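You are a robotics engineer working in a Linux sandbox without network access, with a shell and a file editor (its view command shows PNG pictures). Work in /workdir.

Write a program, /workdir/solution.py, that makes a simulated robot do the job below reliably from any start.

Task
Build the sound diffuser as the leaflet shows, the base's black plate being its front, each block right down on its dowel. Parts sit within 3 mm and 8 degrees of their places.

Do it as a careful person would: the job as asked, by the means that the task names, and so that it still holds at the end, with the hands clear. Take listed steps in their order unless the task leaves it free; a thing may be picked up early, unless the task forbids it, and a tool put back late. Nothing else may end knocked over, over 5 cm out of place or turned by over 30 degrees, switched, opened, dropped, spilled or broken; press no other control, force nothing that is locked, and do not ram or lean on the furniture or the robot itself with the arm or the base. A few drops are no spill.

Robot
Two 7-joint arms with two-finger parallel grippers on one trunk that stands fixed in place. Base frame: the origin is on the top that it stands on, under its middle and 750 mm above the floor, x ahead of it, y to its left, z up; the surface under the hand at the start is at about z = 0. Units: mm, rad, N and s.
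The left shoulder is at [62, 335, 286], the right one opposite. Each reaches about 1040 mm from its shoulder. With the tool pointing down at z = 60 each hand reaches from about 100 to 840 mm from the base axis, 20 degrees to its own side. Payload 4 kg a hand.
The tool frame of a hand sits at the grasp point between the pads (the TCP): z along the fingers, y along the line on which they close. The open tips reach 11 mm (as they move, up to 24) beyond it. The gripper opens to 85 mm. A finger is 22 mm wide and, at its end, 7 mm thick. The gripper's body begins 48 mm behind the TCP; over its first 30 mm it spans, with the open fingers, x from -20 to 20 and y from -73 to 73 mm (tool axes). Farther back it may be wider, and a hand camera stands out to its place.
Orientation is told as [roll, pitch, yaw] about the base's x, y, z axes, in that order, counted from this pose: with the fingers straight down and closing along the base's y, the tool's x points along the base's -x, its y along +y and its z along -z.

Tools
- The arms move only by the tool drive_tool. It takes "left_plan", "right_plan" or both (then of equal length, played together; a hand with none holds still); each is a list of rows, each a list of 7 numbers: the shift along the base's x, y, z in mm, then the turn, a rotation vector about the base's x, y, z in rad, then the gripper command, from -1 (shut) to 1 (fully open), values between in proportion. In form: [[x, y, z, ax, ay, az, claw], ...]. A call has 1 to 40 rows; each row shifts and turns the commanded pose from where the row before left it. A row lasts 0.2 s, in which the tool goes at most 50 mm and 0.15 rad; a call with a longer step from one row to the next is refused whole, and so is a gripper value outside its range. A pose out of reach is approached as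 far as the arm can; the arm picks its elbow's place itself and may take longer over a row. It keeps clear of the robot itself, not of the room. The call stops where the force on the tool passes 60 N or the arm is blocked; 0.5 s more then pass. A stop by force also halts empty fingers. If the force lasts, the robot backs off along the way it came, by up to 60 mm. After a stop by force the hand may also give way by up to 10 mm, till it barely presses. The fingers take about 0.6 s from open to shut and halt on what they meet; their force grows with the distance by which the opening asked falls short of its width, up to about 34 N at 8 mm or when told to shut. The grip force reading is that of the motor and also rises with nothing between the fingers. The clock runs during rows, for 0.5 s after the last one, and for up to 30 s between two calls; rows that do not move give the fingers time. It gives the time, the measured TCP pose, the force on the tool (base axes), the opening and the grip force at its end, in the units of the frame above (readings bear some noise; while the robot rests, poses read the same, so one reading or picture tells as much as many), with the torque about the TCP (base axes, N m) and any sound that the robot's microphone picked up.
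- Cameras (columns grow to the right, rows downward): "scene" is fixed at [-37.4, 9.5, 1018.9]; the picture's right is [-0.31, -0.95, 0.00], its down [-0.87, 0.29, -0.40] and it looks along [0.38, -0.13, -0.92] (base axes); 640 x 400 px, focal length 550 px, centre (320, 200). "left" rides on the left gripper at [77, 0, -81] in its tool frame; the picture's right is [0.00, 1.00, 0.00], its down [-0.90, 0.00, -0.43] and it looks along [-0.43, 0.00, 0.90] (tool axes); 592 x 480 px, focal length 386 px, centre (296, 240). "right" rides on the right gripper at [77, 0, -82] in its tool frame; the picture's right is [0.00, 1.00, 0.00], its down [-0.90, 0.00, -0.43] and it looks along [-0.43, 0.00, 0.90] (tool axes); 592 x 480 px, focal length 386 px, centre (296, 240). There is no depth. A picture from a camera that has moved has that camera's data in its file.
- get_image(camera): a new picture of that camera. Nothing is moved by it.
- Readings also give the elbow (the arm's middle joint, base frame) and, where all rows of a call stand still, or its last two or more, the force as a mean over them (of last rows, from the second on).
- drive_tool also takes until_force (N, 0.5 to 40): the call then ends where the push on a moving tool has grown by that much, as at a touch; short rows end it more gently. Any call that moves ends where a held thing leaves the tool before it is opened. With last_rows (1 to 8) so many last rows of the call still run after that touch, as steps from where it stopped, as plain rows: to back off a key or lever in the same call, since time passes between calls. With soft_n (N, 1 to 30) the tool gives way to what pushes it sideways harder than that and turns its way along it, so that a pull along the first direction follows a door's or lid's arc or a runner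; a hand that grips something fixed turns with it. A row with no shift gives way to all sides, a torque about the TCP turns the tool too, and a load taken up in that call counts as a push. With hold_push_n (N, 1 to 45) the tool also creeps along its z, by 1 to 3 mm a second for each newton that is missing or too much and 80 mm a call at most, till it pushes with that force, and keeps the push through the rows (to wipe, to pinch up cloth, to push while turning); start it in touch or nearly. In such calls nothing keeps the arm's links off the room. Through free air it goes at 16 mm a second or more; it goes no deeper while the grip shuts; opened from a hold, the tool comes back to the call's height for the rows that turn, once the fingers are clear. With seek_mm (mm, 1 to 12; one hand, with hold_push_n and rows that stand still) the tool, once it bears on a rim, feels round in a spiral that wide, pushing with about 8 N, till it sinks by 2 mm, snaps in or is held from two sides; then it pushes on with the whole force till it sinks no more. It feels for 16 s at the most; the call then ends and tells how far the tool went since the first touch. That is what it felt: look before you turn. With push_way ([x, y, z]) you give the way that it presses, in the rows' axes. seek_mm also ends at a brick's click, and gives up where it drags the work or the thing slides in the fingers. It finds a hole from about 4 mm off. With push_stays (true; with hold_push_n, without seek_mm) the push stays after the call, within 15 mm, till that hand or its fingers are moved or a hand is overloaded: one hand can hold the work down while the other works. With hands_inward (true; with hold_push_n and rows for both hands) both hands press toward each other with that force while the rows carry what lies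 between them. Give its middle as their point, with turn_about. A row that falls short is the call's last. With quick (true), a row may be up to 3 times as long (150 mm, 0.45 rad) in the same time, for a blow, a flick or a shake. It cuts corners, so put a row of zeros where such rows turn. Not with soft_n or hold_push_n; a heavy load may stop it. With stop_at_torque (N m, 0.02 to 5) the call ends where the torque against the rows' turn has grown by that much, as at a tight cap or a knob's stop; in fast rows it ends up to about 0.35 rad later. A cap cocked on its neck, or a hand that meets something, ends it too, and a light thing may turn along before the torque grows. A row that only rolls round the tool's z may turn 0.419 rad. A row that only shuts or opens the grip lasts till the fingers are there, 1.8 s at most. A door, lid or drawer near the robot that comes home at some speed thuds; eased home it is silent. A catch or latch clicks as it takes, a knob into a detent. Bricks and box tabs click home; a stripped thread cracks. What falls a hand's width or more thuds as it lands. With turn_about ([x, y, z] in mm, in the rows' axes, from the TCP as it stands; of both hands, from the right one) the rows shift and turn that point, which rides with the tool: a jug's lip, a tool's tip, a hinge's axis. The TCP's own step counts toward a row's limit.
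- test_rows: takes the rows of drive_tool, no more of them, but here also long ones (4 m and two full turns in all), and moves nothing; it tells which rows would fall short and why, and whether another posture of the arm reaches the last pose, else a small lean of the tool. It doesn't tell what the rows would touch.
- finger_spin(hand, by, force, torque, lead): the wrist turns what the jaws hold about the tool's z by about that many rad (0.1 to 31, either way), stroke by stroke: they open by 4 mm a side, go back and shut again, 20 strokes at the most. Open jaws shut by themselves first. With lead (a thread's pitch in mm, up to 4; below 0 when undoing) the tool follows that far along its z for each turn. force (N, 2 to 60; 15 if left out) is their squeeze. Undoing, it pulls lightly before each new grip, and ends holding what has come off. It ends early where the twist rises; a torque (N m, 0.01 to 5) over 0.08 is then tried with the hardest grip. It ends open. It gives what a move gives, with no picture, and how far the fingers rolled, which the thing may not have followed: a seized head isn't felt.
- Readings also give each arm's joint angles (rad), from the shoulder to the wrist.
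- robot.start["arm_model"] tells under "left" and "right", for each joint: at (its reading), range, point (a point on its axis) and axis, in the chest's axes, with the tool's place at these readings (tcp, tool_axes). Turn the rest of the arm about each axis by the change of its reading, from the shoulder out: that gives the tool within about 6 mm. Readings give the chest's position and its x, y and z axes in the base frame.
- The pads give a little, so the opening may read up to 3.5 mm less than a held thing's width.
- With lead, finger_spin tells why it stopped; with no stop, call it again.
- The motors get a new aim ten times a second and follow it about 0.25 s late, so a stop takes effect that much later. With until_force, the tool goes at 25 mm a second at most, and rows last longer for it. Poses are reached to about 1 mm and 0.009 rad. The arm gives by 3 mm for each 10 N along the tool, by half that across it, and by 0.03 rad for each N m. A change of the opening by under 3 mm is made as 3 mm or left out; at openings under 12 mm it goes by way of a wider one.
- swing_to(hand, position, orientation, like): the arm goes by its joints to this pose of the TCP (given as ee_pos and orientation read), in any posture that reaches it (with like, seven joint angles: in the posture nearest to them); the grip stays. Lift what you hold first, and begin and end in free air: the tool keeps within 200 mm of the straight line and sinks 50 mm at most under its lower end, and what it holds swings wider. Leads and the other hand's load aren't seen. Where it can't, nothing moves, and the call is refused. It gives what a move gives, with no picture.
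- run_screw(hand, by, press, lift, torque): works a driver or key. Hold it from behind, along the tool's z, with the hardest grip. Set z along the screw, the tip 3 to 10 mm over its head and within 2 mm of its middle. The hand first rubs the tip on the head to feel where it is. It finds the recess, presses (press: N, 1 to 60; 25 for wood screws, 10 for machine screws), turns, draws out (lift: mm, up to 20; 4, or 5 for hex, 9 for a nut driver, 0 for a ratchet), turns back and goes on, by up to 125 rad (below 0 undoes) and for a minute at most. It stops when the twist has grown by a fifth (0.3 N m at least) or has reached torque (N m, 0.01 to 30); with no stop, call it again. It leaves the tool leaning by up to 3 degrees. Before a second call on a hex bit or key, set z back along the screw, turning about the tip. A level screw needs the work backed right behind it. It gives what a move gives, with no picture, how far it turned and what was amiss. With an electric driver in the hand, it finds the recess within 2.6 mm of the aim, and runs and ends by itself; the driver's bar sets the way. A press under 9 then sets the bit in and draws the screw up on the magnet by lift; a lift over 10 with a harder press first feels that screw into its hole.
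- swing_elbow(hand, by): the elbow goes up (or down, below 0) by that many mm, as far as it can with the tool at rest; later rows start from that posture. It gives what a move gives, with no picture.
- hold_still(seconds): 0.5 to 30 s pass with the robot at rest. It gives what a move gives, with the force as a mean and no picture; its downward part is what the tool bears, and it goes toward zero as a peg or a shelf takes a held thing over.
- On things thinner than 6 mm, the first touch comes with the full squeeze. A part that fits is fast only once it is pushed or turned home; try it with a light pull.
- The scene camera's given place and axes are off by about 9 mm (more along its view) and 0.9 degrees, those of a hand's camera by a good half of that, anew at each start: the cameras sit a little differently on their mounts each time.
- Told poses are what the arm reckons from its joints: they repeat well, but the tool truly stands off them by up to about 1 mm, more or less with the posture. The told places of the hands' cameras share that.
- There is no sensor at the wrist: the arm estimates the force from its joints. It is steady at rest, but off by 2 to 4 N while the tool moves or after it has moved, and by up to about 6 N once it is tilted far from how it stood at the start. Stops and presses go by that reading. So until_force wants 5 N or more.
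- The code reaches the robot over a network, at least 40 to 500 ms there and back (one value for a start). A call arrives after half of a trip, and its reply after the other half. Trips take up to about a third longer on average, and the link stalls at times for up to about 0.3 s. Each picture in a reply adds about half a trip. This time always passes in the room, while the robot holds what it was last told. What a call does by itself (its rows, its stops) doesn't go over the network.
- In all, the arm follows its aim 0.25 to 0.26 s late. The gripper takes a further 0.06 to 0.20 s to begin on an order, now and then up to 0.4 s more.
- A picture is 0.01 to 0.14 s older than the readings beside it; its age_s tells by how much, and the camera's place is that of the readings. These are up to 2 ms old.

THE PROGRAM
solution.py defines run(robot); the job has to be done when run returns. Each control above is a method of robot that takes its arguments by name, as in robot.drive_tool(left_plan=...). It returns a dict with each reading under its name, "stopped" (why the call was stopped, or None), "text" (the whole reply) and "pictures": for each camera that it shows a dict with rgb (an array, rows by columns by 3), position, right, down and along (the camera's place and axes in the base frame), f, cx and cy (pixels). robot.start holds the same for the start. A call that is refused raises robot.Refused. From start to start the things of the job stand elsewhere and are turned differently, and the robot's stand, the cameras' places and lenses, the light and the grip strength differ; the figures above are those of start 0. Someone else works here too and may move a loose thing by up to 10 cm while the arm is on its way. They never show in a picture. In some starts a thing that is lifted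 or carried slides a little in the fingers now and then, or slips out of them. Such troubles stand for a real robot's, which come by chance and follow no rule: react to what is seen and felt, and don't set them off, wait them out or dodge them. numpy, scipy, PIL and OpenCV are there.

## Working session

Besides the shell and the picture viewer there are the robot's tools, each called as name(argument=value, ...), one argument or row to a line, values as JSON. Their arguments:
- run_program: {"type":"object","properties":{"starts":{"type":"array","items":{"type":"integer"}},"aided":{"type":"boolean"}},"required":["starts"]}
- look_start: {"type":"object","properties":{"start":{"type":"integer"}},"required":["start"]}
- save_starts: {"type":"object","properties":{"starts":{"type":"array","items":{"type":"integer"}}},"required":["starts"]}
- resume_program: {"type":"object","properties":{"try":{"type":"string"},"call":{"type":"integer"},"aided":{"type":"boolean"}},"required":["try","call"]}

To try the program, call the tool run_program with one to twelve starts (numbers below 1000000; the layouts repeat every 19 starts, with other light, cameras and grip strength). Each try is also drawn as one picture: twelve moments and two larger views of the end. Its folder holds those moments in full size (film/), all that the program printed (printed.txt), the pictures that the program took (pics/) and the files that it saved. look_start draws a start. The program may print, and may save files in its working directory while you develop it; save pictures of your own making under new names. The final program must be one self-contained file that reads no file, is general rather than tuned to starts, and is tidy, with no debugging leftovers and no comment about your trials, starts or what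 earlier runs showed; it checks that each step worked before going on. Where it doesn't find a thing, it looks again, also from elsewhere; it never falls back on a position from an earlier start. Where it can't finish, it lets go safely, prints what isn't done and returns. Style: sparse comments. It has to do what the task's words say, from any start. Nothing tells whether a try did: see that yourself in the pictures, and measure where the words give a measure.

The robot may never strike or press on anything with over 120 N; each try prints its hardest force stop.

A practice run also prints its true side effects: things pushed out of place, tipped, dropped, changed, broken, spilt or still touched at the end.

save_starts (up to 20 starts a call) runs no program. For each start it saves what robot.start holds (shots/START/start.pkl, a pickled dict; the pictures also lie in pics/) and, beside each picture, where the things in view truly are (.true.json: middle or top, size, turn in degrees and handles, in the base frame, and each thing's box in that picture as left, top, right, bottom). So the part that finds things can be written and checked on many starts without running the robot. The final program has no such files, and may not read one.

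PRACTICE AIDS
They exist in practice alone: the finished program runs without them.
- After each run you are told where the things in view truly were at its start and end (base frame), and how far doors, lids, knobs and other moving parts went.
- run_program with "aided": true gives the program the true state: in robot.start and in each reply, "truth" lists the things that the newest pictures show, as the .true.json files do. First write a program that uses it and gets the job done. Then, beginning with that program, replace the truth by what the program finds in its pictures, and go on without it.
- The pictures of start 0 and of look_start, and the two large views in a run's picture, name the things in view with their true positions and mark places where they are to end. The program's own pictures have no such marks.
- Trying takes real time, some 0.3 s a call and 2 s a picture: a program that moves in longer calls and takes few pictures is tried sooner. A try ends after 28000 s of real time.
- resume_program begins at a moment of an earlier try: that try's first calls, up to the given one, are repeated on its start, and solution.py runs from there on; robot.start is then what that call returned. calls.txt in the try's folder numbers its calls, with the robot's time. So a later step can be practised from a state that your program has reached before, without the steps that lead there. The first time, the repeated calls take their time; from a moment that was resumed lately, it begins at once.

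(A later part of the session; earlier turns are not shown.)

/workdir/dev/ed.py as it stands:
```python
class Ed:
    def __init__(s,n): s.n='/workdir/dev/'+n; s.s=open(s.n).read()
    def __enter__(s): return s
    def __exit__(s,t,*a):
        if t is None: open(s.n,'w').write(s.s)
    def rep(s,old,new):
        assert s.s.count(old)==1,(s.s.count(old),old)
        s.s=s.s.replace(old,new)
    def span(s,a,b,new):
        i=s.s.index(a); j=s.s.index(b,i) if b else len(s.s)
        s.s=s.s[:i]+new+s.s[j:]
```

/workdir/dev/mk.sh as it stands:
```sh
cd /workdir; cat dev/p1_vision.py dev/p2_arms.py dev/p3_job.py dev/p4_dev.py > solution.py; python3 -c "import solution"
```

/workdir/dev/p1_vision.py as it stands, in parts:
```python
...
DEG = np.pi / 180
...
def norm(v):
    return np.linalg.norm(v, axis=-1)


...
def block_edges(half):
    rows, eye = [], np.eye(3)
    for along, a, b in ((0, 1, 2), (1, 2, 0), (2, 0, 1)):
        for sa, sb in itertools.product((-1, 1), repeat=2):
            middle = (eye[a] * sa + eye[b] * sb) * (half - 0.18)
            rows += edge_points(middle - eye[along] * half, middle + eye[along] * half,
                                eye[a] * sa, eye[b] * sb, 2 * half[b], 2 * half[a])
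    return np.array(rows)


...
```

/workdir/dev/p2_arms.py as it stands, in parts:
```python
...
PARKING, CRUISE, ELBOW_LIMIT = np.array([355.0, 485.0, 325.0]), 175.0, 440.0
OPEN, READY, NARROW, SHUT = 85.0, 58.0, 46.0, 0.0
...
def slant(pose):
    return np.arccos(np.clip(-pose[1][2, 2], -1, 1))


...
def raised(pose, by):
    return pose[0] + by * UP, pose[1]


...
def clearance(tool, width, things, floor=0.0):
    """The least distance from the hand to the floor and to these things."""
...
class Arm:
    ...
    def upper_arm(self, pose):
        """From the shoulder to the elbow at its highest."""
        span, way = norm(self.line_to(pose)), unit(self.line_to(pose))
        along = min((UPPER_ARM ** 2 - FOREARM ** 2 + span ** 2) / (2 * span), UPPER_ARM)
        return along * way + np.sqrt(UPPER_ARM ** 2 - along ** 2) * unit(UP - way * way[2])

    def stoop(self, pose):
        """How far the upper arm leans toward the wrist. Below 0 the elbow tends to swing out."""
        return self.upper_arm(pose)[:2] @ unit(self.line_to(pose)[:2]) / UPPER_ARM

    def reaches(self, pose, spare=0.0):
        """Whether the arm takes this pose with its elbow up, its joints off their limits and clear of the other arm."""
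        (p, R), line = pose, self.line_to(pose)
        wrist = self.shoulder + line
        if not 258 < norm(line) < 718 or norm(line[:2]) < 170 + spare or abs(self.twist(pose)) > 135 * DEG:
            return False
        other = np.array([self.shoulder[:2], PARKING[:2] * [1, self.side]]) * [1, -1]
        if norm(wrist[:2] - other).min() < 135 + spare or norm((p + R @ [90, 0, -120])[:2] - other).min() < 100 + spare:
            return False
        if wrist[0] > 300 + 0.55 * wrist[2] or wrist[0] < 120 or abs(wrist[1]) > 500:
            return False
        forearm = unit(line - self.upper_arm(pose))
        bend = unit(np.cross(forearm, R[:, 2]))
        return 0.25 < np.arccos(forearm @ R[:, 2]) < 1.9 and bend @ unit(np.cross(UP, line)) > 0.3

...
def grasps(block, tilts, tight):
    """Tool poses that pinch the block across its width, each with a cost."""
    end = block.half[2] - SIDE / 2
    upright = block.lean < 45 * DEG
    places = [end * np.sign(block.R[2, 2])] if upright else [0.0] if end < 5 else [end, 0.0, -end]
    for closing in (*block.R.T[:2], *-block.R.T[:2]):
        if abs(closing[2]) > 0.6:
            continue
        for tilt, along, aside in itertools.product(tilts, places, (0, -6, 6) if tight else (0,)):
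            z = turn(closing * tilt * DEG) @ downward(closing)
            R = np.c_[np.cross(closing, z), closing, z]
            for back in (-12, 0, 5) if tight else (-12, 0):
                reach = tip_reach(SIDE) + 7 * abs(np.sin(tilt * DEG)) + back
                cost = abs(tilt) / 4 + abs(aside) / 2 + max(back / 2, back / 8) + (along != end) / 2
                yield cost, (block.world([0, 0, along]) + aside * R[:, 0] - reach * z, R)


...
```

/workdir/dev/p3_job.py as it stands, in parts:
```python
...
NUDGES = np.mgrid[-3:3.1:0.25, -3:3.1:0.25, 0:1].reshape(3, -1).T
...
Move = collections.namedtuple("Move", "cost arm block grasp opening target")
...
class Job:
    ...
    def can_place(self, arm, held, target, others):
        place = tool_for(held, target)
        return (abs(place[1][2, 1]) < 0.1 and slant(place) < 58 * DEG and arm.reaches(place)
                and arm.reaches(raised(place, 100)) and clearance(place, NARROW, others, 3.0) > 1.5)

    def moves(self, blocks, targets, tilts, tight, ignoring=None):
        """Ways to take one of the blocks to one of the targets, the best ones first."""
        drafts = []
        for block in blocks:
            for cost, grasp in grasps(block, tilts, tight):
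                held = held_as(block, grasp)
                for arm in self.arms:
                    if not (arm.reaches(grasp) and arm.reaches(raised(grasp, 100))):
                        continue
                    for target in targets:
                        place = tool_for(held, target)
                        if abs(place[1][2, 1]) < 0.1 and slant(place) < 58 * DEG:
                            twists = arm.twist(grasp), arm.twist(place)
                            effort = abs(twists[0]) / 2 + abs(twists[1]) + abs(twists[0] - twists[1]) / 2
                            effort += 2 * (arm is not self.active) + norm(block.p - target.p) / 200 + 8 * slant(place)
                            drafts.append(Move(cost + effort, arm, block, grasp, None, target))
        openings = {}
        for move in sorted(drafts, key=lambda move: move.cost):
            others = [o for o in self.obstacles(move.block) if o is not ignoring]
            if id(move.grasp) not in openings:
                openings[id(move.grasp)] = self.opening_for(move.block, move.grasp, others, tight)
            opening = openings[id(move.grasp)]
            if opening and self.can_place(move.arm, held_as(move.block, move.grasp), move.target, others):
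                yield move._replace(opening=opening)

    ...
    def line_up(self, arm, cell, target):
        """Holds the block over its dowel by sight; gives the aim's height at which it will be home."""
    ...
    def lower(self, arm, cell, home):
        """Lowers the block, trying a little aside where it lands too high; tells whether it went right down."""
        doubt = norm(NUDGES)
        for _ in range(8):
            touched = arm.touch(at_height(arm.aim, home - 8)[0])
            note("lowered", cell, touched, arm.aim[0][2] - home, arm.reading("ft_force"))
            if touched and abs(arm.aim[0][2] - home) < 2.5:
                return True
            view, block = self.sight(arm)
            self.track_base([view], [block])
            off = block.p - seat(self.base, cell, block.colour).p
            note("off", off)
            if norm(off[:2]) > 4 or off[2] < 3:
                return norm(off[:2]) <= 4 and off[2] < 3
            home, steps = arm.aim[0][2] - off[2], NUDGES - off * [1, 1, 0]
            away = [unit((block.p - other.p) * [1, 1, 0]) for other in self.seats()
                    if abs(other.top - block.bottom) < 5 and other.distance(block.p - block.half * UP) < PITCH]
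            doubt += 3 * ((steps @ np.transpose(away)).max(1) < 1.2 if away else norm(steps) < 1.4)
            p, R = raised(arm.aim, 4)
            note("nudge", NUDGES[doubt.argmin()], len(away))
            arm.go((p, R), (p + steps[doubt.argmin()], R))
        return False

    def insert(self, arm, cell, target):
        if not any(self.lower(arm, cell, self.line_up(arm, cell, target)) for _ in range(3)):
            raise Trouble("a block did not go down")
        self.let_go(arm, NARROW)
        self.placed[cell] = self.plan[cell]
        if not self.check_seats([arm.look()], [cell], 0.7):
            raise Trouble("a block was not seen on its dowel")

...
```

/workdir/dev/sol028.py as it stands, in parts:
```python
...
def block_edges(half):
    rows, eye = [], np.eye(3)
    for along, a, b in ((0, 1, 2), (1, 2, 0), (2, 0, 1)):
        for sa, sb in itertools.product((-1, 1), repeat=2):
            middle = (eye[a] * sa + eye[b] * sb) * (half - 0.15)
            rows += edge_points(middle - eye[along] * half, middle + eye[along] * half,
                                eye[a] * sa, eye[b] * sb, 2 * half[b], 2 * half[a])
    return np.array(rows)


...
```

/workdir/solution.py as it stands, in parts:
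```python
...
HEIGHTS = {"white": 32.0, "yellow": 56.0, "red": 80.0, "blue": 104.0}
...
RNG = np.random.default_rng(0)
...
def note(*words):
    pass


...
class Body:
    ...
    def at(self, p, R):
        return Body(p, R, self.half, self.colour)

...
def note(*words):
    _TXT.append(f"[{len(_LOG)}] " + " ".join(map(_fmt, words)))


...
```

```bash
cd /workdir/dev; python - <<'E'
from ed import Ed
with Ed('p2_arms.py') as e:
    e.rep("""    def stoop(self, pose):""",'''    def room_at(self, pose):
        """How far the elbow, at its highest, stays from the limit at the robot's side."""
        return ELBOW_LIMIT - self.side * (self.shoulder + self.upper_arm(pose))[1]

    def stoop(self, pose):''')
    e.rep("or wrist[0] < 120 or abs(wrist[1]) > 500:","or wrist[0] < 120 or abs(wrist[1]) > 500 or self.room_at(pose) < 10:")
with Ed('p3_job.py') as e:
    e.rep("""        return (abs(place[1][2, 1]) < 0.1 and slant(place) < 58 * DEG and arm.reaches(place)
                and arm.reaches(raised(place, 100)) and clearance(place, NARROW, others, 3.0) > 1.5)""",
"""        return (abs(place[1][2, 1]) < 0.1 and slant(place) < 58 * DEG and arm.reaches(place) and arm.room_at(place) > 55
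                and arm.reaches(raised(place, 100)) and clearance(place, NARROW, others, 3.0) > 1.5)""")
    e.rep("""                        continue
                    for target in targets:""","""                        continue
                    cramped = max(0, 60 - arm.room_at(grasp)) / 10
                    for target in targets:""")
    e.rep("Move(cost + effort, arm","Move(cost + cramped + effort, arm")
E
cd ..; sh dev/mk.sh; python -c "import solution"; cat dev/t12.py
```

```text
import sys,pickle,time; sys.path.insert(0,'.'); sys.path.insert(0,'dev')
import numpy as np, solution as S
from solution import *
from replay import Fake,End
# planning only: can every pose of every colour be brought to its seat?
def job_of(run):
    F=Fake(run)
    class Any(Fake):
        def __getattr__(s,name):
            def f(**k):
                if name=='get_image':
                    while s.L[s.i][0]!='get_image': s.i+=1
                    s.i+=1
                    r=dict(); 
                    for q in s.L[:s.i]: r.update(q[2])
                    return r
                return {'stopped':None}
            return f
    j=Job(Any(run)); Arm.go=lambda s,*g,**k:setattr(s,'aim',g[-1]); Arm.can_go=lambda s,*g:True; Arm.unwind=lambda s:None
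    v=j.calibrate(j.left); j.read_plan(); v+=j.calibrate(j.right); print(run,j.take_stock(v),j.bare.sum())
    return j
for run in sys.argv[1:]:
    j=job_of(run); j.pick=lambda m:j.loose.remove(m.block); j.set_down=lambda a,t:None
    done=[]; j.insert=lambda a,c,t:(j.placed.__setitem__(c,j.plan[c]),done.append(1))
    rng=np.random.default_rng(0)
    for colour in HEIGHTS:
        for k in range(3):
            if k<2: j.advance(); continue
            b=next(x for x in j.loose if x.colour==colour); out=[]
            for tip in (1,1,1,2):
                loose,placed=list(j.loose),dict(j.placed); j.loose.remove(b)
                sp=j.free_spots(b,tip); T=j.table_targets(b,[sp[rng.integers(len(sp))]],tip); t=T[rng.integers(len(T))]; t.R=about_z(rng.uniform(0,1))@t.R
                j.loose.append(t); done.clear(); n=0; t0=time.time()
                try:
                    while not done and n<6: j.advance(); n+=1
                except Trouble:
                    n=-1-n; print("   fail",[(x.colour,x.p.round(),x.R[:,2].round(2)) for x in j.loose if x.colour==colour],"from",t.p,t.R[:,2],"base",j.base.p); pickle.dump((j.base,j.plan,j.leaflet,j.loose,j.placed,j.bare),open(f"/tmp/fail_{run}_{colour}.pkl","wb"))
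                out.append((tip,n,round(time.time()-t0,1))); j.loose,j.placed=loose,placed
            print(' ',colour,out); j.advance()
```

run_program(
  starts=[103,133,162,177,188,127],
  aided=true,
)

```text
start 103: the program ran to its end; ended at 538 s after 465 calls; force stops 0; side effects: none; picture: runs/029_start103/film.png
truly, at the start (base frame, mm): diffuser base middle [266.0, -114.0, 21.0], turned -102.0 degrees; yellow block middle [209.0, 242.0, 32.0], turned -88.0 degrees; blue block middle [351.0, 241.0, 56.0], turned -90.0 degrees; white block middle [239.0, -285.0, 20.0], turned -92.0 degrees; red block middle [280.0, 242.0, 44.0], turned -87.0 degrees; white block middle [208.0, 170.0, 20.0], turned -89.0 degrees; red block middle [310.0, -285.0, 44.0], turned -91.0 degrees; blue block middle [381.0, -285.0, 56.0], turned -93.0 degrees; yellow block middle [239.0, -357.0, 32.0], turned -88.0 degrees; blue block middle [350.0, 169.0, 56.0], turned -90.0 degrees; yellow block middle [310.0, -357.0, 32.0], turned -92.0 degrees; red block middle [279.0, 170.0, 44.0], turned -87.0 degrees; white block middle [381.0, -357.0, 20.0], turned -89.0 degrees; leaflet middle [593.0, -64.0, 133.0], turned -85.0 degrees; white lead middle [335.0, -481.0, 4.0]; purple lead middle [334.0, -541.0, 4.0]
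truly, at the end (base frame, mm): diffuser base middle [266.0, -114.0, 21.0], turned -102.0 degrees; yellow block middle [255.0, -173.0, 56.0], turned -102.0 degrees; blue block middle [232.0, -87.0, 80.0], turned -102.0 degrees; white block middle [224.0, -126.0, 44.0], turned -102.0 degrees; red block middle [216.0, -165.0, 68.0], turned -102.0 degrees; white block middle [279.0, -56.0, 44.0], turned -101.0 degrees; red block middle [302.0, -142.0, 68.0], turned -11.0 degrees; blue block middle [263.0, -134.0, 80.0], turned -12.0 degrees; yellow block middle [310.0, -103.0, 56.0], turned -101.0 degrees; blue block middle [318.0, -64.0, 80.0], turned -101.0 degrees; yellow block middle [240.0, -48.0, 56.0], turned -101.0 degrees; red block middle [272.0, -95.0, 68.0], turned -102.0 degrees; white block middle [294.0, -181.0, 44.0], turned -12.0 degrees; white lead middle [335.0, -481.0, 4.0]; yellow lead middle [334.0, 449.0, 4.0]; purple lead middle [334.0, -541.0, 4.0]

start 133: the program ran to its end; ended at 593 s after 479 calls; force stops 0; side effects: none; picture: runs/029_start133/film.png
truly, at the start (base frame, mm): diffuser base middle [290.0, -121.0, 21.0], turned -83.0 degrees; yellow block middle [239.0, 245.0, 32.0], turned -88.0 degrees; blue block middle [381.0, 245.0, 56.0], turned -90.0 degrees; white block middle [233.0, -282.0, 20.0], turned -96.0 degrees; red block middle [310.0, 245.0, 44.0], turned -87.0 degrees; white block middle [239.0, 173.0, 20.0], turned -89.0 degrees; red block middle [304.0, -287.0, 44.0], turned -95.0 degrees; blue block middle [375.0, -292.0, 56.0], turned -97.0 degrees; yellow block middle [228.0, -354.0, 32.0], turned -92.0 degrees; blue block middle [381.0, 173.0, 56.0], turned -90.0 degrees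; yellow block middle [299.0, -359.0, 32.0], turned -96.0 degrees; red block middle [310.0, 173.0, 44.0], turned -87.0 degrees; white block middle [370.0, -364.0, 20.0], turned -93.0 degrees; leaflet middle [577.0, -83.0, 133.0], turned -94.0 degrees; white lead middle [335.0, -481.0, 4.0]; purple lead middle [334.0, -541.0, 4.0]
truly, at the end (base frame, mm): diffuser base middle [290.0, -121.0, 21.0], turned -83.0 degrees; yellow block middle [328.0, -96.0, 56.0], turned -83.0 degrees; blue block middle [249.0, -105.0, 80.0], turned -84.0 degrees; white block middle [337.0, -175.0, 44.0], turned -174.0 degrees; red block middle [258.0, -184.0, 68.0], turned -84.0 degrees; white block middle [284.0, -61.0, 44.0], turned -83.0 degrees; red block middle [333.0, -136.0, 68.0], turned -83.0 degrees; blue block middle [323.0, -56.0, 80.0], turned -84.0 degrees; yellow block middle [244.0, -65.0, 56.0], turned -83.0 degrees; blue block middle [293.0, -141.0, 80.0], turned -174.0 degrees; yellow block middle [298.0, -180.0, 56.0], turned 6.0 degrees; red block middle [289.0, -100.0, 68.0], turned -83.0 degrees; white block middle [254.0, -145.0, 44.0], turned -83.0 degrees; white lead middle [335.0, -481.0, 4.0]; yellow lead middle [334.0, 449.0, 4.0]; purple lead middle [334.0, -541.0, 4.0]

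start 162: the program ran to its end; ended at 525 s after 441 calls; force stops 0; side effects: none; picture: runs/029_start162/film.png
truly, at the start (base frame, mm): diffuser base middle [258.0, -108.0, 21.0], turned -112.0 degrees; yellow block middle [173.0, 242.0, 32.0], turned -88.0 degrees; blue block middle [315.0, 242.0, 56.0], turned -90.0 degrees; white block middle [189.0, -285.0, 20.0], turned -92.0 degrees; red block middle [244.0, 242.0, 44.0], turned -87.0 degrees; white block middle [174.0, 170.0, 20.0], turned -89.0 degrees; red block middle [260.0, -285.0, 44.0], turned -91.0 degrees; blue block middle [331.0, -285.0, 56.0], turned -93.0 degrees; yellow block middle [189.0, -357.0, 32.0], turned -88.0 degrees; blue block middle [316.0, 170.0, 56.0], turned -90.0 degrees; yellow block middle [260.0, -357.0, 32.0], turned -92.0 degrees; red block middle [245.0, 170.0, 44.0], turned -87.0 degrees; white block middle [331.0, -357.0, 20.0], turned -89.0 degrees; leaflet middle [525.0, -64.0, 133.0], turned -80.0 degrees; white lead middle [285.0, -481.0, 4.0]; purple lead middle [284.0, -541.0, 4.0]
truly, at the end (base frame, mm): diffuser base middle [258.0, -108.0, 21.0], turned -112.0 degrees; yellow block middle [303.0, -105.0, 56.0], turned -113.0 degrees; blue block middle [229.0, -75.0, 80.0], turned -112.0 degrees; white block middle [281.0, -53.0, 44.0], turned -111.0 degrees; red block middle [200.0, -150.0, 68.0], turned -112.0 degrees; white block middle [274.0, -179.0, 44.0], turned -112.0 degrees; red block middle [289.0, -142.0, 68.0], turned -21.0 degrees; blue block middle [252.0, -127.0, 80.0], turned -22.0 degrees; yellow block middle [244.0, -38.0, 56.0], turned -22.0 degrees; blue block middle [319.0, -68.0, 80.0], turned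 -112.0 degrees; yellow block middle [237.0, -164.0, 56.0], turned -22.0 degrees; red block middle [267.0, -90.0, 68.0], turned -112.0 degrees; white block middle [215.0, -112.0, 44.0], turned -112.0 degrees; white lead middle [285.0, -481.0, 4.0]; yellow lead middle [284.0, 449.0, 4.0]; purple lead middle [284.0, -541.0, 4.0]

start 177: the program ran to its end; ended at 573 s after 473 calls; force stops 0; side effects: none; picture: runs/029_start177/film.png
truly, at the start (base frame, mm): diffuser base middle [282.0, -113.0, 21.0], turned -98.0 degrees; yellow block middle [239.0, 245.0, 32.0], turned -88.0 degrees; blue block middle [381.0, 245.0, 56.0], turned -90.0 degrees; white block middle [246.0, -291.0, 20.0], turned -90.0 degrees; red block middle [310.0, 245.0, 44.0], turned -87.0 degrees; white block middle [239.0, 173.0, 20.0], turned -89.0 degrees; red block middle [317.0, -289.0, 44.0], turned -89.0 degrees; blue block middle [388.0, -286.0, 56.0], turned -91.0 degrees; yellow block middle [249.0, -363.0, 32.0], turned -86.0 degrees; blue block middle [381.0, 173.0, 56.0], turned -90.0 degrees; yellow block middle [320.0, -361.0, 32.0], turned -90.0 degrees; red block middle [310.0, 173.0, 44.0], turned -87.0 degrees; white block middle [391.0, -358.0, 20.0], turned -87.0 degrees; leaflet middle [597.0, -92.0, 133.0], turned -95.0 degrees; purple lead middle [334.0, -541.0, 4.0]; orange lead middle [334.0, -601.0, 4.0]
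truly, at the end (base frame, mm): diffuser base middle [282.0, -113.0, 21.0], turned -98.0 degrees; yellow block middle [274.0, -173.0, 56.0], turned -98.0 degrees; blue block middle [280.0, -133.0, 80.0], turned 172.0 degrees; white block middle [291.0, -54.0, 44.0], turned -98.0 degrees; red block middle [235.0, -167.0, 68.0], turned -98.0 degrees; white block middle [313.0, -179.0, 44.0], turned -98.0 degrees; red block middle [319.0, -139.0, 68.0], turned 172.0 degrees; blue block middle [246.0, -88.0, 80.0], turned -97.0 degrees; yellow block middle [252.0, -48.0, 56.0], turned -8.0 degrees; blue block middle [331.0, -60.0, 80.0], turned -98.0 degrees; yellow block middle [325.0, -99.0, 56.0], turned -8.0 degrees; red block middle [286.0, -93.0, 68.0], turned -99.0 degrees; white block middle [240.0, -127.0, 44.0], turned -8.0 degrees; white lead middle [335.0, -481.0, 4.0]; purple lead middle [334.0, -541.0, 4.0]; white plug middle [242.0, -501.0, 7.0], turned -90.0 degrees

start 188: the program ran to its end; ended at 578 s after 491 calls; force stops 0; side effects: none; picture: runs/029_start188/film.png
truly, at the start (base frame, mm): diffuser base middle [204.0, -72.0, 21.0], turned -80.0 degrees; yellow block middle [189.0, 295.0, 32.0], turned -88.0 degrees; blue block middle [331.0, 295.0, 56.0], turned -90.0 degrees; white block middle [189.0, -235.0, 20.0], turned -92.0 degrees; red block middle [260.0, 295.0, 44.0], turned -87.0 degrees; red block middle [260.0, -235.0, 44.0], turned -91.0 degrees; blue block middle [331.0, -235.0, 56.0], turned -93.0 degrees; yellow block middle [189.0, -307.0, 32.0], turned -88.0 degrees; blue block middle [331.0, 223.0, 56.0], turned -90.0 degrees; yellow block middle [260.0, -307.0, 32.0], turned -92.0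 degrees; red block middle [260.0, 223.0, 44.0], turned -87.0 degrees; white block middle [331.0, -307.0, 20.0], turned -89.0 degrees; leaflet middle [522.0, -32.0, 133.0], turned -92.0 degrees; grey block tray middle [260.0, -271.0, 6.0], turned -90.0 degrees; purple lead middle [284.0, -491.0, 4.0]; white lead middle [285.0, -431.0, 4.0]
truly, at the end (base frame, mm): diffuser base middle [204.0, -71.0, 21.0], turned -80.0 degrees; yellow block middle [155.0, -19.0, 56.0], turned -80.0 degrees; blue block middle [162.0, -58.0, 80.0], turned -170.0 degrees; white block middle [194.0, -12.0, 44.0], turned -170.0 degrees; red block middle [175.0, -137.0, 68.0], turned -170.0 degrees; white block middle [254.0, -123.0, 44.0], turned -80.0 degrees; red block middle [201.0, -51.0, 68.0], turned -80.0 degrees; blue block middle [234.0, -6.0, 80.0], turned -80.0 degrees; yellow block middle [215.0, -130.0, 56.0], turned -80.0 degrees; blue block middle [208.0, -91.0, 80.0], turned -171.0 degrees; yellow block middle [241.0, -44.0, 56.0], turned -80.0 degrees; red block middle [247.0, -84.0, 68.0], turned -171.0 degrees; white block middle [169.0, -98.0, 44.0], turned -81.0 degrees; purple lead middle [284.0, -491.0, 4.0]; yellow lead middle [284.0, 499.0, 4.0]; blue lead middle [284.0, 439.0, 4.0]

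start 127: the program ran to its end; ended at 801 s after 639 calls; force stops 0; side effects: none; picture: runs/029_start127/film.png
truly, at the start (base frame, mm): diffuser base middle [303.0, -106.0, 21.0], turned -101.0 degrees; yellow block middle [239.0, 245.0, 32.0], turned -88.0 degrees; blue block middle [381.0, 245.0, 56.0], turned -90.0 degrees; white block middle [230.0, -282.0, 20.0], turned -92.0 degrees; red block middle [310.0, 245.0, 44.0], turned -87.0 degrees; white block middle [239.0, 173.0, 20.0], turned -89.0 degrees; red block middle [301.0, -282.0, 44.0], turned -91.0 degrees; blue block middle [372.0, -282.0, 56.0], turned -93.0 degrees; yellow block middle [229.0, -354.0, 32.0], turned -88.0 degrees; blue block middle [381.0, 173.0, 56.0], turned -90.0 degrees; yellow block middle [300.0, -354.0, 32.0], turned -92.0 degrees; red block middle [310.0, 173.0, 44.0], turned -87.0 degrees; white block middle [371.0, -354.0, 20.0], turned -89.0 degrees; leaflet middle [603.0, -37.0, 133.0], turned -88.0 degrees; purple lead middle [334.0, -541.0, 4.0]; white lead middle [335.0, -481.0, 4.0]
truly, at the end (base frame, mm): diffuser base middle [303.0, -106.0, 21.0], turned -101.0 degrees; yellow block middle [293.0, -165.0, 56.0], turned -101.0 degrees; blue block middle [269.0, -79.0, 80.0], turned -100.0 degrees; white block middle [261.0, -119.0, 44.0], turned -101.0 degrees; red block middle [254.0, -158.0, 68.0], turned -101.0 degrees; white block middle [316.0, -48.0, 44.0], turned -101.0 degrees; red block middle [340.0, -134.0, 68.0], turned 79.0 degrees; blue block middle [300.0, -126.0, 80.0], turned -11.0 degrees; yellow block middle [347.0, -95.0, 56.0], turned -101.0 degrees; blue block middle [355.0, -56.0, 80.0], turned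 -101.0 degrees; yellow block middle [277.0, -40.0, 56.0], turned -11.0 degrees; red block middle [309.0, -87.0, 68.0], turned -101.0 degrees; white block middle [332.0, -173.0, 44.0], turned -8.0 degrees; white lead middle [335.0, -481.0, 4.0]; yellow lead middle [334.0, 449.0, 4.0]; purple lead middle [334.0, -541.0, 4.0]
```

```bash
cd /workdir; for d in runs/029*; do echo "== $d"; grep -E -e 'TROUBLE|STOP|CRASH| off |nudge|gone|weak|base found|calibrated' -e 'lowered \([0-9], [0-9]\) (False|True ([3-9]|[1-9][0-9])\.)' $d/notes.txt | cut -c1-190; done; python dev/bias.py 029 | tail -4
```

```text
== runs/029_start103
[38] calibrated left [ 1.62 -0.21 -4.35  0.   -0.    0.  ] [0.34 0.13 0.29 0.17 0.21 0.28] <wood [ 266.2 -113.2   17. ] yaw -11.7 lean 0.0 err [-0.6  1.   0. ] 0.3 t0>
[87] calibrated right [-0.76 -3.22 -4.6  -0.    0.    0.  ] [0.11 0.13 0.15 0.15 0.13 0.19] <wood [ 267.1 -114.5   17. ] yaw -11.4 lean 0.0 err [ 0.3 -0.4  0. ] 0.6 t0>
== runs/029_start127
[40] calibrated left [-0.74  0.62 -4.45 -0.    0.    0.  ] [0.32 0.21 0.28 0.35 0.26 0.32] <wood [ 303.5 -107.2   17. ] yaw -10.9 lean 0.0 err [-0.2 -1.  -0. ] 0.1 t0>
[85] calibrated right [ 0.9  -0.04 -5.28  0.01  0.01  0.  ] [0.40 0.24 0.39 0.31 0.23 0.20] <wood [ 303.4 -107.    17. ] yaw -10.7 lean 0.0 err [-0.4 -0.8  0. ] 0.3 t0>
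[243] weak <red [ 300.3 -282.    45.8] yaw 88.6 lean 0.1 err [-14.7  -5.    1.8] 18.6 t0> 0.42 0.40
[265] TROUBLE a block was not where it had been
[327] STOP drive_tool stopped in row 1 (left hand): the held thing left the tool; the commanded pose is now the measured one [[314.50 -278.60 175.80]] 
[327] TROUBLE a block slipped out of the fingers
== runs/029_start133
[37] calibrated left [ 0.57  4.31  3.09 -0.01  0.    0.  ] [0.17 0.44 0.38 0.27 0.19 0.19] <wood [ 288.9 -119.4   17. ] yaw 6.7 lean 0.0 err [-1.9  1.5 -0. ] -0.3 t0>
[83] calibrated right [-0.03  1.34 -7.76  0.    0.    0.  ] [0.66 0.21 0.34 0.43 0.37 0.46] <wood [ 290.7 -119.2   17.1] yaw 6.7 lean 0.0 err [-0.1  1.7  0.1] -0.3 t0>
[96] TROUBLE the fingers met something
== runs/029_start162
[39] calibrated left [ 2.7  -3.74  0.15  0.    0.   -0.01] [0.37 0.21 0.27 0.39 0.25 0.26] <wood [ 258.3 -108.7   17. ] yaw -22.0 lean 0.0 err [-0.4 -0.4 -0. ] 0.0 t0>
[86] calibrated right [ 1.26 -1.74 -5.36  0.   -0.   -0.  ] [0.31 0.19 0.45 0.23 0.15 0.31] <wood [ 258.8 -108.5   17. ] yaw -21.9 lean 0.0 err [ 0.1 -0.2 -0. ] 0.1 t0>
== runs/029_start177
[43] calibrated left [-0.61 -0.63 -3.43  0.    0.    0.  ] [0.16 0.18 0.33 0.26 0.16 0.16] <wood [ 282.5 -114.2   17. ] yaw -8.3 lean 0.0 err [-0.3 -1.  -0. ] -0.3 t0>
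[90] calibrated right [-6.2   6.29  7.56  0.    0.    0.  ] [0.34 0.19 0.30 0.26 0.25 0.32] <wood [ 282.4 -112.8   17. ] yaw -8.0 lean 0.0 err [-0.4  0.3 -0. ] -0.0 t0>
== runs/029_start188
[38] calibrated left [-6.71 -0.15 -0.49  0.   -0.    0.  ] [0.23 0.29 0.37 0.29 0.27 0.28 0.36] <wood [205.3 -71.9  17. ] yaw 9.8 lean 0.0 err [ 0.5 -0.  -0. ] -0.2 t0>
[86] calibrated right [-4.14 -2.67  7.92  0.    0.01  0.  ] [0.34 0.34 0.39 0.48 0.17 0.25] <wood [205.1 -71.7  17. ] yaw 9.9 lean 0.0 err [0.3 0.2 0. ] -0.1 t0>
[159] TROUBLE the fingers met something
[242] STOP drive_tool stopped in row 4 (right hand): the held thing left the tool; the commanded pose is now the measured one [[260.30 222.00 196.30]] 
[242] TROUBLE a block slipped out of the fingers
white 40 [ 0.12 -0.05  0.49  0.62  0.12] [0.58 0.62 0.41 0.43 0.28]
yellow 38 [ 0.13 -0.08  0.91  1.01  0.1 ] [0.44 0.47 0.42 0.44 0.23]
red 42 [0.3  0.06 0.76 0.78 0.02] [0.58 0.57 0.46 0.4  0.16]
blue 38 [ 0.26 -0.23  0.74  0.69 -0.04] [0.53 0.54 0.45 0.44 0.1 ]
```

```bash
cd /workdir; cat runs/029*/notes.txt | grep ' lowered ' | awk '{print $6}' | sort -n | awk '{a[NR]=$1} END{print a[1],a[int(NR/2)],a[NR]}'; grep -B6 'fingers met' runs/029_start133/notes.txt runs/029_start188/notes.txt | grep -v -e candidate -e hole | cut -c1-220; cat > dev/skew.py <<'E'


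# ---- injected sighting bias
_find_held, _SK = find_held, {}


def find_held(view, guess, others):
    key = len([o for o in others if o.colour in HEIGHTS and 25 < o.bottom < 31])
    if key not in _SK:
        a = RNG.uniform(0, 6.28)
        _SK[key] = RNG.uniform(1.5, 2.6) * np.array([np.cos(a), np.sin(a), 0])
        note("INJECT bias", _SK[key])
    block, support = _find_held(view, guess, others)
    return block.at(block.p + _SK[key], block.R), support
E
cat dev/skew.py >> solution.py
```

```text
-1.44 0.82 2.33
runs/029_start133/notes.txt-[83] enter <white [ 370.2 -362.4   19.4] yaw 177.6 lean 0.1 err [ 0.2  1.6 -0.6] 0.6 t0> -1 0
runs/029_start133/notes.txt-[84] move right <white [ 370.2 -362.4   19.4] yaw 177.6 lean 0.1 err [ 0.2  1.6 -0.6] 0.6 t0> to [ 337.41 -174.13   44.  ] cost 2.67 87.58 -173.28 0.10 0.03 58.00 False
runs/029_start133/notes.txt-[94] confirm <white [ 370.1 -362.8   19.9] yaw 177.3 lean 0.1 err [ 0.1  1.2 -0.1] 0.3 t0> [-0.05 -0.39  0.5 ] 1.00
runs/029_start133/notes.txt:[96] TROUBLE the fingers met something
--
runs/029_start188/notes.txt-[153] track base <wood [205.1 -71.7  17.1] yaw 9.7 lean 0.0 err [ 0.3 -0.8  0.1] -0.3 t0> 1.00
runs/029_start188/notes.txt-[153] seated (2, 2) [-0.23  0.41  0.05] -0.46 0.97 1
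runs/029_start188/notes.txt-[154] move left <yellow [ 260.8 -307.5   32.3] yaw 87.4 lean 0.1 err [ 0.8 -0.5  0.3] -0.6 t0> to [241.13 -45.2   56.  ] cost 0.33 87.44 99.72 0.07 0.12 58.00 False
runs/029_start188/notes.txt-[157] confirm <yellow [ 260.3 -307.1   32.2] yaw 88.0 lean 0.1 err [ 0.3 -0.1  0.2] -0.0 t0> [-0.54  0.42 -0.16] 0.98
runs/029_start188/notes.txt:[159] TROUBLE the fingers met something
```

run_program(
  starts=[3,9,12],
  aided=true,
)

```text
start 3: the program ran to its end; ended at 626 s after 510 calls; force stops 0; side effects: none; picture: runs/030_start3/film.png
truly, at the start (base frame, mm): diffuser base middle [199.0, -65.0, 21.0], turned -85.0 degrees; yellow block middle [189.0, 295.0, 32.0], turned -88.0 degrees; blue block middle [331.0, 295.0, 56.0], turned -90.0 degrees; white block middle [189.0, -247.0, 20.0], turned -84.0 degrees; red block middle [260.0, 295.0, 44.0], turned -87.0 degrees; white block middle [189.0, 223.0, 20.0], turned -89.0 degrees; red block middle [259.0, -237.0, 44.0], turned -83.0 degrees; blue block middle [329.0, -227.0, 56.0], turned -85.0 degrees; yellow block middle [199.0, -319.0, 32.0], turned -80.0 degrees; blue block middle [331.0, 223.0, 56.0], turned -90.0 degrees; yellow block middle [269.0, -309.0, 32.0], turned -84.0 degrees; red block middle [260.0, 223.0, 44.0], turned -87.0 degrees; white block middle [339.0, -298.0, 20.0], turned -81.0 degrees; leaflet middle [537.0, -34.0, 133.0], turned -87.0 degrees; white lead middle [285.0, -431.0, 4.0]; purple lead middle [284.0, -491.0, 4.0]
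truly, at the end (base frame, mm): diffuser base middle [199.0, -65.0, 21.0], turned -85.0 degrees; yellow block middle [155.0, -9.0, 56.0], turned -87.0 degrees; blue block middle [158.0, -49.0, 80.0], turned -86.0 degrees; white block middle [162.0, -88.0, 44.0], turned -176.0 degrees; red block middle [198.0, -45.0, 68.0], turned -86.0 degrees; white block middle [194.0, -5.0, 44.0], turned -85.0 degrees; red block middle [165.0, -128.0, 68.0], turned -85.0 degrees; blue block middle [202.0, -85.0, 80.0], turned 5.0 degrees; yellow block middle [238.0, -42.0, 56.0], turned -85.0 degrees; blue block middle [234.0, -2.0, 80.0], turned -85.0 degrees; yellow block middle [205.0, -124.0, 56.0], turned -85.0 degrees; red block middle [241.0, -81.0, 68.0], turned 5.0 degrees; white block middle [245.0, -121.0, 44.0], turned 5.0 degrees; yellow lead middle [284.0, 499.0, 4.0]; purple lead middle [284.0, -491.0, 4.0]; blue lead middle [284.0, 439.0, 4.0]

start 9: the program ran to its end; ended at 645 s after 626 calls; force stops 0; side effects: none; picture: runs/030_start9/film.png
truly, at the start (base frame, mm): diffuser base middle [269.0, -112.0, 21.0], turned -92.0 degrees; yellow block middle [232.0, 244.0, 32.0], turned -90.0 degrees; blue block middle [374.0, 240.0, 56.0], turned -92.0 degrees; white block middle [223.0, -286.0, 20.0], turned -92.0 degrees; red block middle [303.0, 242.0, 44.0], turned -89.0 degrees; white block middle [230.0, 172.0, 20.0], turned -91.0 degrees; red block middle [294.0, -286.0, 44.0], turned -91.0 degrees; blue block middle [365.0, -285.0, 56.0], turned -93.0 degrees; yellow block middle [224.0, -358.0, 32.0], turned -88.0 degrees; blue block middle [372.0, 168.0, 56.0], turned -92.0 degrees; yellow block middle [295.0,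 -358.0, 32.0], turned -92.0 degrees; red block middle [301.0, 170.0, 44.0], turned -89.0 degrees; white block middle [366.0, -357.0, 20.0], turned -89.0 degrees; leaflet middle [591.0, -80.0, 133.0], turned -88.0 degrees; purple lead middle [334.0, -541.0, 4.0]; orange lead middle [334.0, -601.0, 4.0]
truly, at the end (base frame, mm): diffuser base middle [268.0, -112.0, 21.0], turned -92.0 degrees; yellow block middle [309.0, -93.0, 56.0], turned -92.0 degrees; blue block middle [268.0, -132.0, 80.0], turned 178.0 degrees; white block middle [307.0, -173.0, 44.0], turned -92.0 degrees; red block middle [227.0, -170.0, 68.0], turned -92.0 degrees; white block middle [271.0, -52.0, 44.0], turned -94.0 degrees; red block middle [308.0, -133.0, 68.0], turned 178.0 degrees; blue block middle [229.0, -90.0, 80.0], turned -92.0 degrees; yellow block middle [231.0, -50.0, 56.0], turned -3.0 degrees; blue block middle [311.0, -53.0, 80.0], turned 176.0 degrees; yellow block middle [267.0, -172.0, 56.0], turned -2.0 degrees; red block middle [269.0, -91.0, 68.0], turned -92.0 degrees; white block middle [228.0, -130.0, 44.0], turned -2.0 degrees; white lead middle [335.0, -481.0, 4.0]; yellow lead middle [334.0, 449.0, 4.0]; purple lead middle [334.0, -541.0, 4.0]

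start 12: the program ran to its end; ended at 806 s after 625 calls; force stops 0; side effects: none; picture: runs/030_start12/film.png
truly, at the start (base frame, mm): diffuser base middle [282.0, -127.0, 21.0], turned -88.0 degrees; yellow block middle [239.0, 245.0, 32.0], turned -88.0 degrees; blue block middle [381.0, 245.0, 56.0], turned -90.0 degrees; white block middle [226.0, -282.0, 20.0], turned -93.0 degrees; red block middle [310.0, 245.0, 44.0], turned -87.0 degrees; white block middle [239.0, 173.0, 20.0], turned -89.0 degrees; red block middle [297.0, -283.0, 44.0], turned -92.0 degrees; blue block middle [368.0, -285.0, 56.0], turned -94.0 degrees; yellow block middle [224.0, -354.0, 32.0], turned -89.0 degrees; blue block middle [381.0, 173.0, 56.0], turned -90.0 degrees; yellow block middle [295.0, -355.0, 32.0], turned -93.0 degrees; red block middle [310.0, 173.0, 44.0], turned -87.0 degrees; white block middle [366.0, -357.0, 20.0], turned -90.0 degrees; leaflet middle [577.0, -89.0, 133.0], turned -84.0 degrees; purple lead middle [334.0, -541.0, 4.0]; white lead middle [335.0, -481.0, 4.0]
truly, at the end (base frame, mm): diffuser base middle [282.0, -126.0, 21.0], turned -88.0 degrees; yellow block middle [285.0, -186.0, 56.0], turned -88.0 degrees; blue block middle [242.0, -108.0, 80.0], turned -87.0 degrees; white block middle [244.0, -147.0, 44.0], turned -177.0 degrees; red block middle [245.0, -187.0, 68.0], turned -88.0 degrees; white block middle [281.0, -66.0, 44.0], turned -89.0 degrees; red block middle [324.0, -145.0, 68.0], turned 2.0 degrees; blue block middle [321.0, -65.0, 80.0], turned -89.0 degrees; yellow block middle [323.0, -104.0, 56.0], turned -88.0 degrees; blue block middle [284.0, -146.0, 80.0], turned -88.0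 degrees; yellow block middle [241.0, -67.0, 56.0], turned -88.0 degrees; red block middle [282.0, -106.0, 68.0], turned -87.0 degrees; white block middle [325.0, -185.0, 44.0], turned 2.0 degrees; white lead middle [335.0, -481.0, 4.0]; purple lead middle [334.0, -541.0, 4.0]; white plug middle [242.0, -501.0, 7.0], turned -90.0 degrees
```

```bash
cd /workdir; for d in runs/030*; do echo "== $d"; grep -E -e 'TROUBLE|STOP|CRASH|INJECT' -e ' lowered ' $d/notes.txt | awk '{ if ($2=="lowered") printf "%s ", $6; else if ($2=="INJECT") printf "\n%s %s %s %s %s: ", $1,$4,$5,$6,$7; else printf "\n%s", substr($0,1,150) }'; echo; done
```

```text
== runs/030_start12

[110] [-1.74 -0.29 0. ]: 15.34 0.63 
[136] [-1.17 -2.31 0. ]: 13.27 14.92 14.72 14.91 14.91 15.14 15.02 15.07 14.95 14.98 14.75 13.69 15.44 14.79 15.85 14.89 14.81 14.56 16.02 14.98 13.31 15.62 15.10 14.86 
[219] TROUBLE a block did not go down15.31 1.49 
[285] [-1.81 -0.33 0. ]: 1.08 
[302] [-1.67 -0.92 0. ]: 0.91 
[328] [-1.3 0.79 0. ]: 32.72 5.56 
[355] [ 2.15 -0.73 0.: 1.26 
[380] [0.4 2.03 0. ]: 0.98 
[399] [-1.49 -1.86 0. ]: 33.64 14.49 15.01 14.65 14.58 1.67 
[435] [ 1.62 -0.66 0.: 1.58 
[455] [ 1.63 -1.87 0.: 13.50 14.53 18.78 14.80 15.00 15.11 14.53 14.98 15.01 15.12 14.49 1.37 
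[508] [2.24 1.01 0. ]: 1.30 
[526] [0.55 2.35 0. ]: 32.51 33.03 32.83 1.41 
== runs/030_start3

[107] [-1.04 -1.28 0. ]: 15.58 0.10 
[128] [-1.69 -0.32 0. ]: 12.84 14.17 0.44 
[162] [-1.66 0.01 0. ]: 15.47 14.83 14.61 0.48 
[181] TROUBLE a block was not where it had been
[200] [0.74 2. 0. ]: 14.34 13.26 14.44 1.88 
[227] [ 1.11 -1.21 0.: 0.33 
[254] [1.58 0.78 0. ]: 0.04 
[273] [ 1.83 -0.87 0.: 53.89 0.30 
[295] [ 2.06 -1.02 0.: 13.02 13.71 14.16 14.29 14.67 0.50 
[330] [-0.19 1.6 0. ]: 14.84 0.09 
[352] [1.54 1.78 0. ]: 14.36 14.30 1.06 
[382] [-1.75 0.34 0. ]: -0.25 
[401] [-0.94 1.92 0. ]: 31.60 31.41 33.84 32.11 29.81 -1.70 
== runs/030_start9

[159] [-1.66 0.03 0. ]: 15.59 14.77 0.81 
[191] [ 2.15 -1.25 0.: 12.52 14.67 0.46 
[221] [ 1.73 -0.24 0.: 0.74 
[240] [-1.23 2.25 0. ]: 12.37 14.43 14.96 14.78 14.38 15.07 14.85 14.61 12.84 14.56 14.99 14.67 14.65 14.64 14.82 1.07 
[314] [ 1.95 -1.01 0.: 13.08 14.75 14.78 14.01 14.71 14.76 14.80 14.98 14.87 14.97 14.57 1.13 
[378] [ 1.54 -1.98 0.: 15.84 14.94 0.93 
[401] [ 0.58 -1.55 0.: 1.59 
[420] [-1.11 -1.05 0. ]: 57.31 1.19 
[443] [ 1.27 -1.04 0.: 14.82 15.38 1.12 
[473] [ 1.53 -1.41 0.: 14.83 1.14 
[501] [1.34 0.7 0. ]: 15.15 2.04 
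[531] [ 0.29 -2.11 0.: 58.21 0.55 
```

```bash
cd /workdir/dev; python - <<'E'
from ed import Ed
with Ed('p1_vision.py') as e:
    e.rep("(half - 0.18)","(half - 0.15)")
with Ed('p3_job.py') as e:
    e.rep("""        doubt = norm(NUDGES)
        for _ in range(8):""","""        doubt = norm(NUDGES)
        for _ in range(16):""")
    e.rep("self.line_up(arm, cell, target)) for _ in range(3)):","self.line_up(arm, cell, target)) for _ in range(2)):")
E
cd ..; sh dev/mk.sh; cat dev/drop.py >> solution.py
```

```text
(no output)
```

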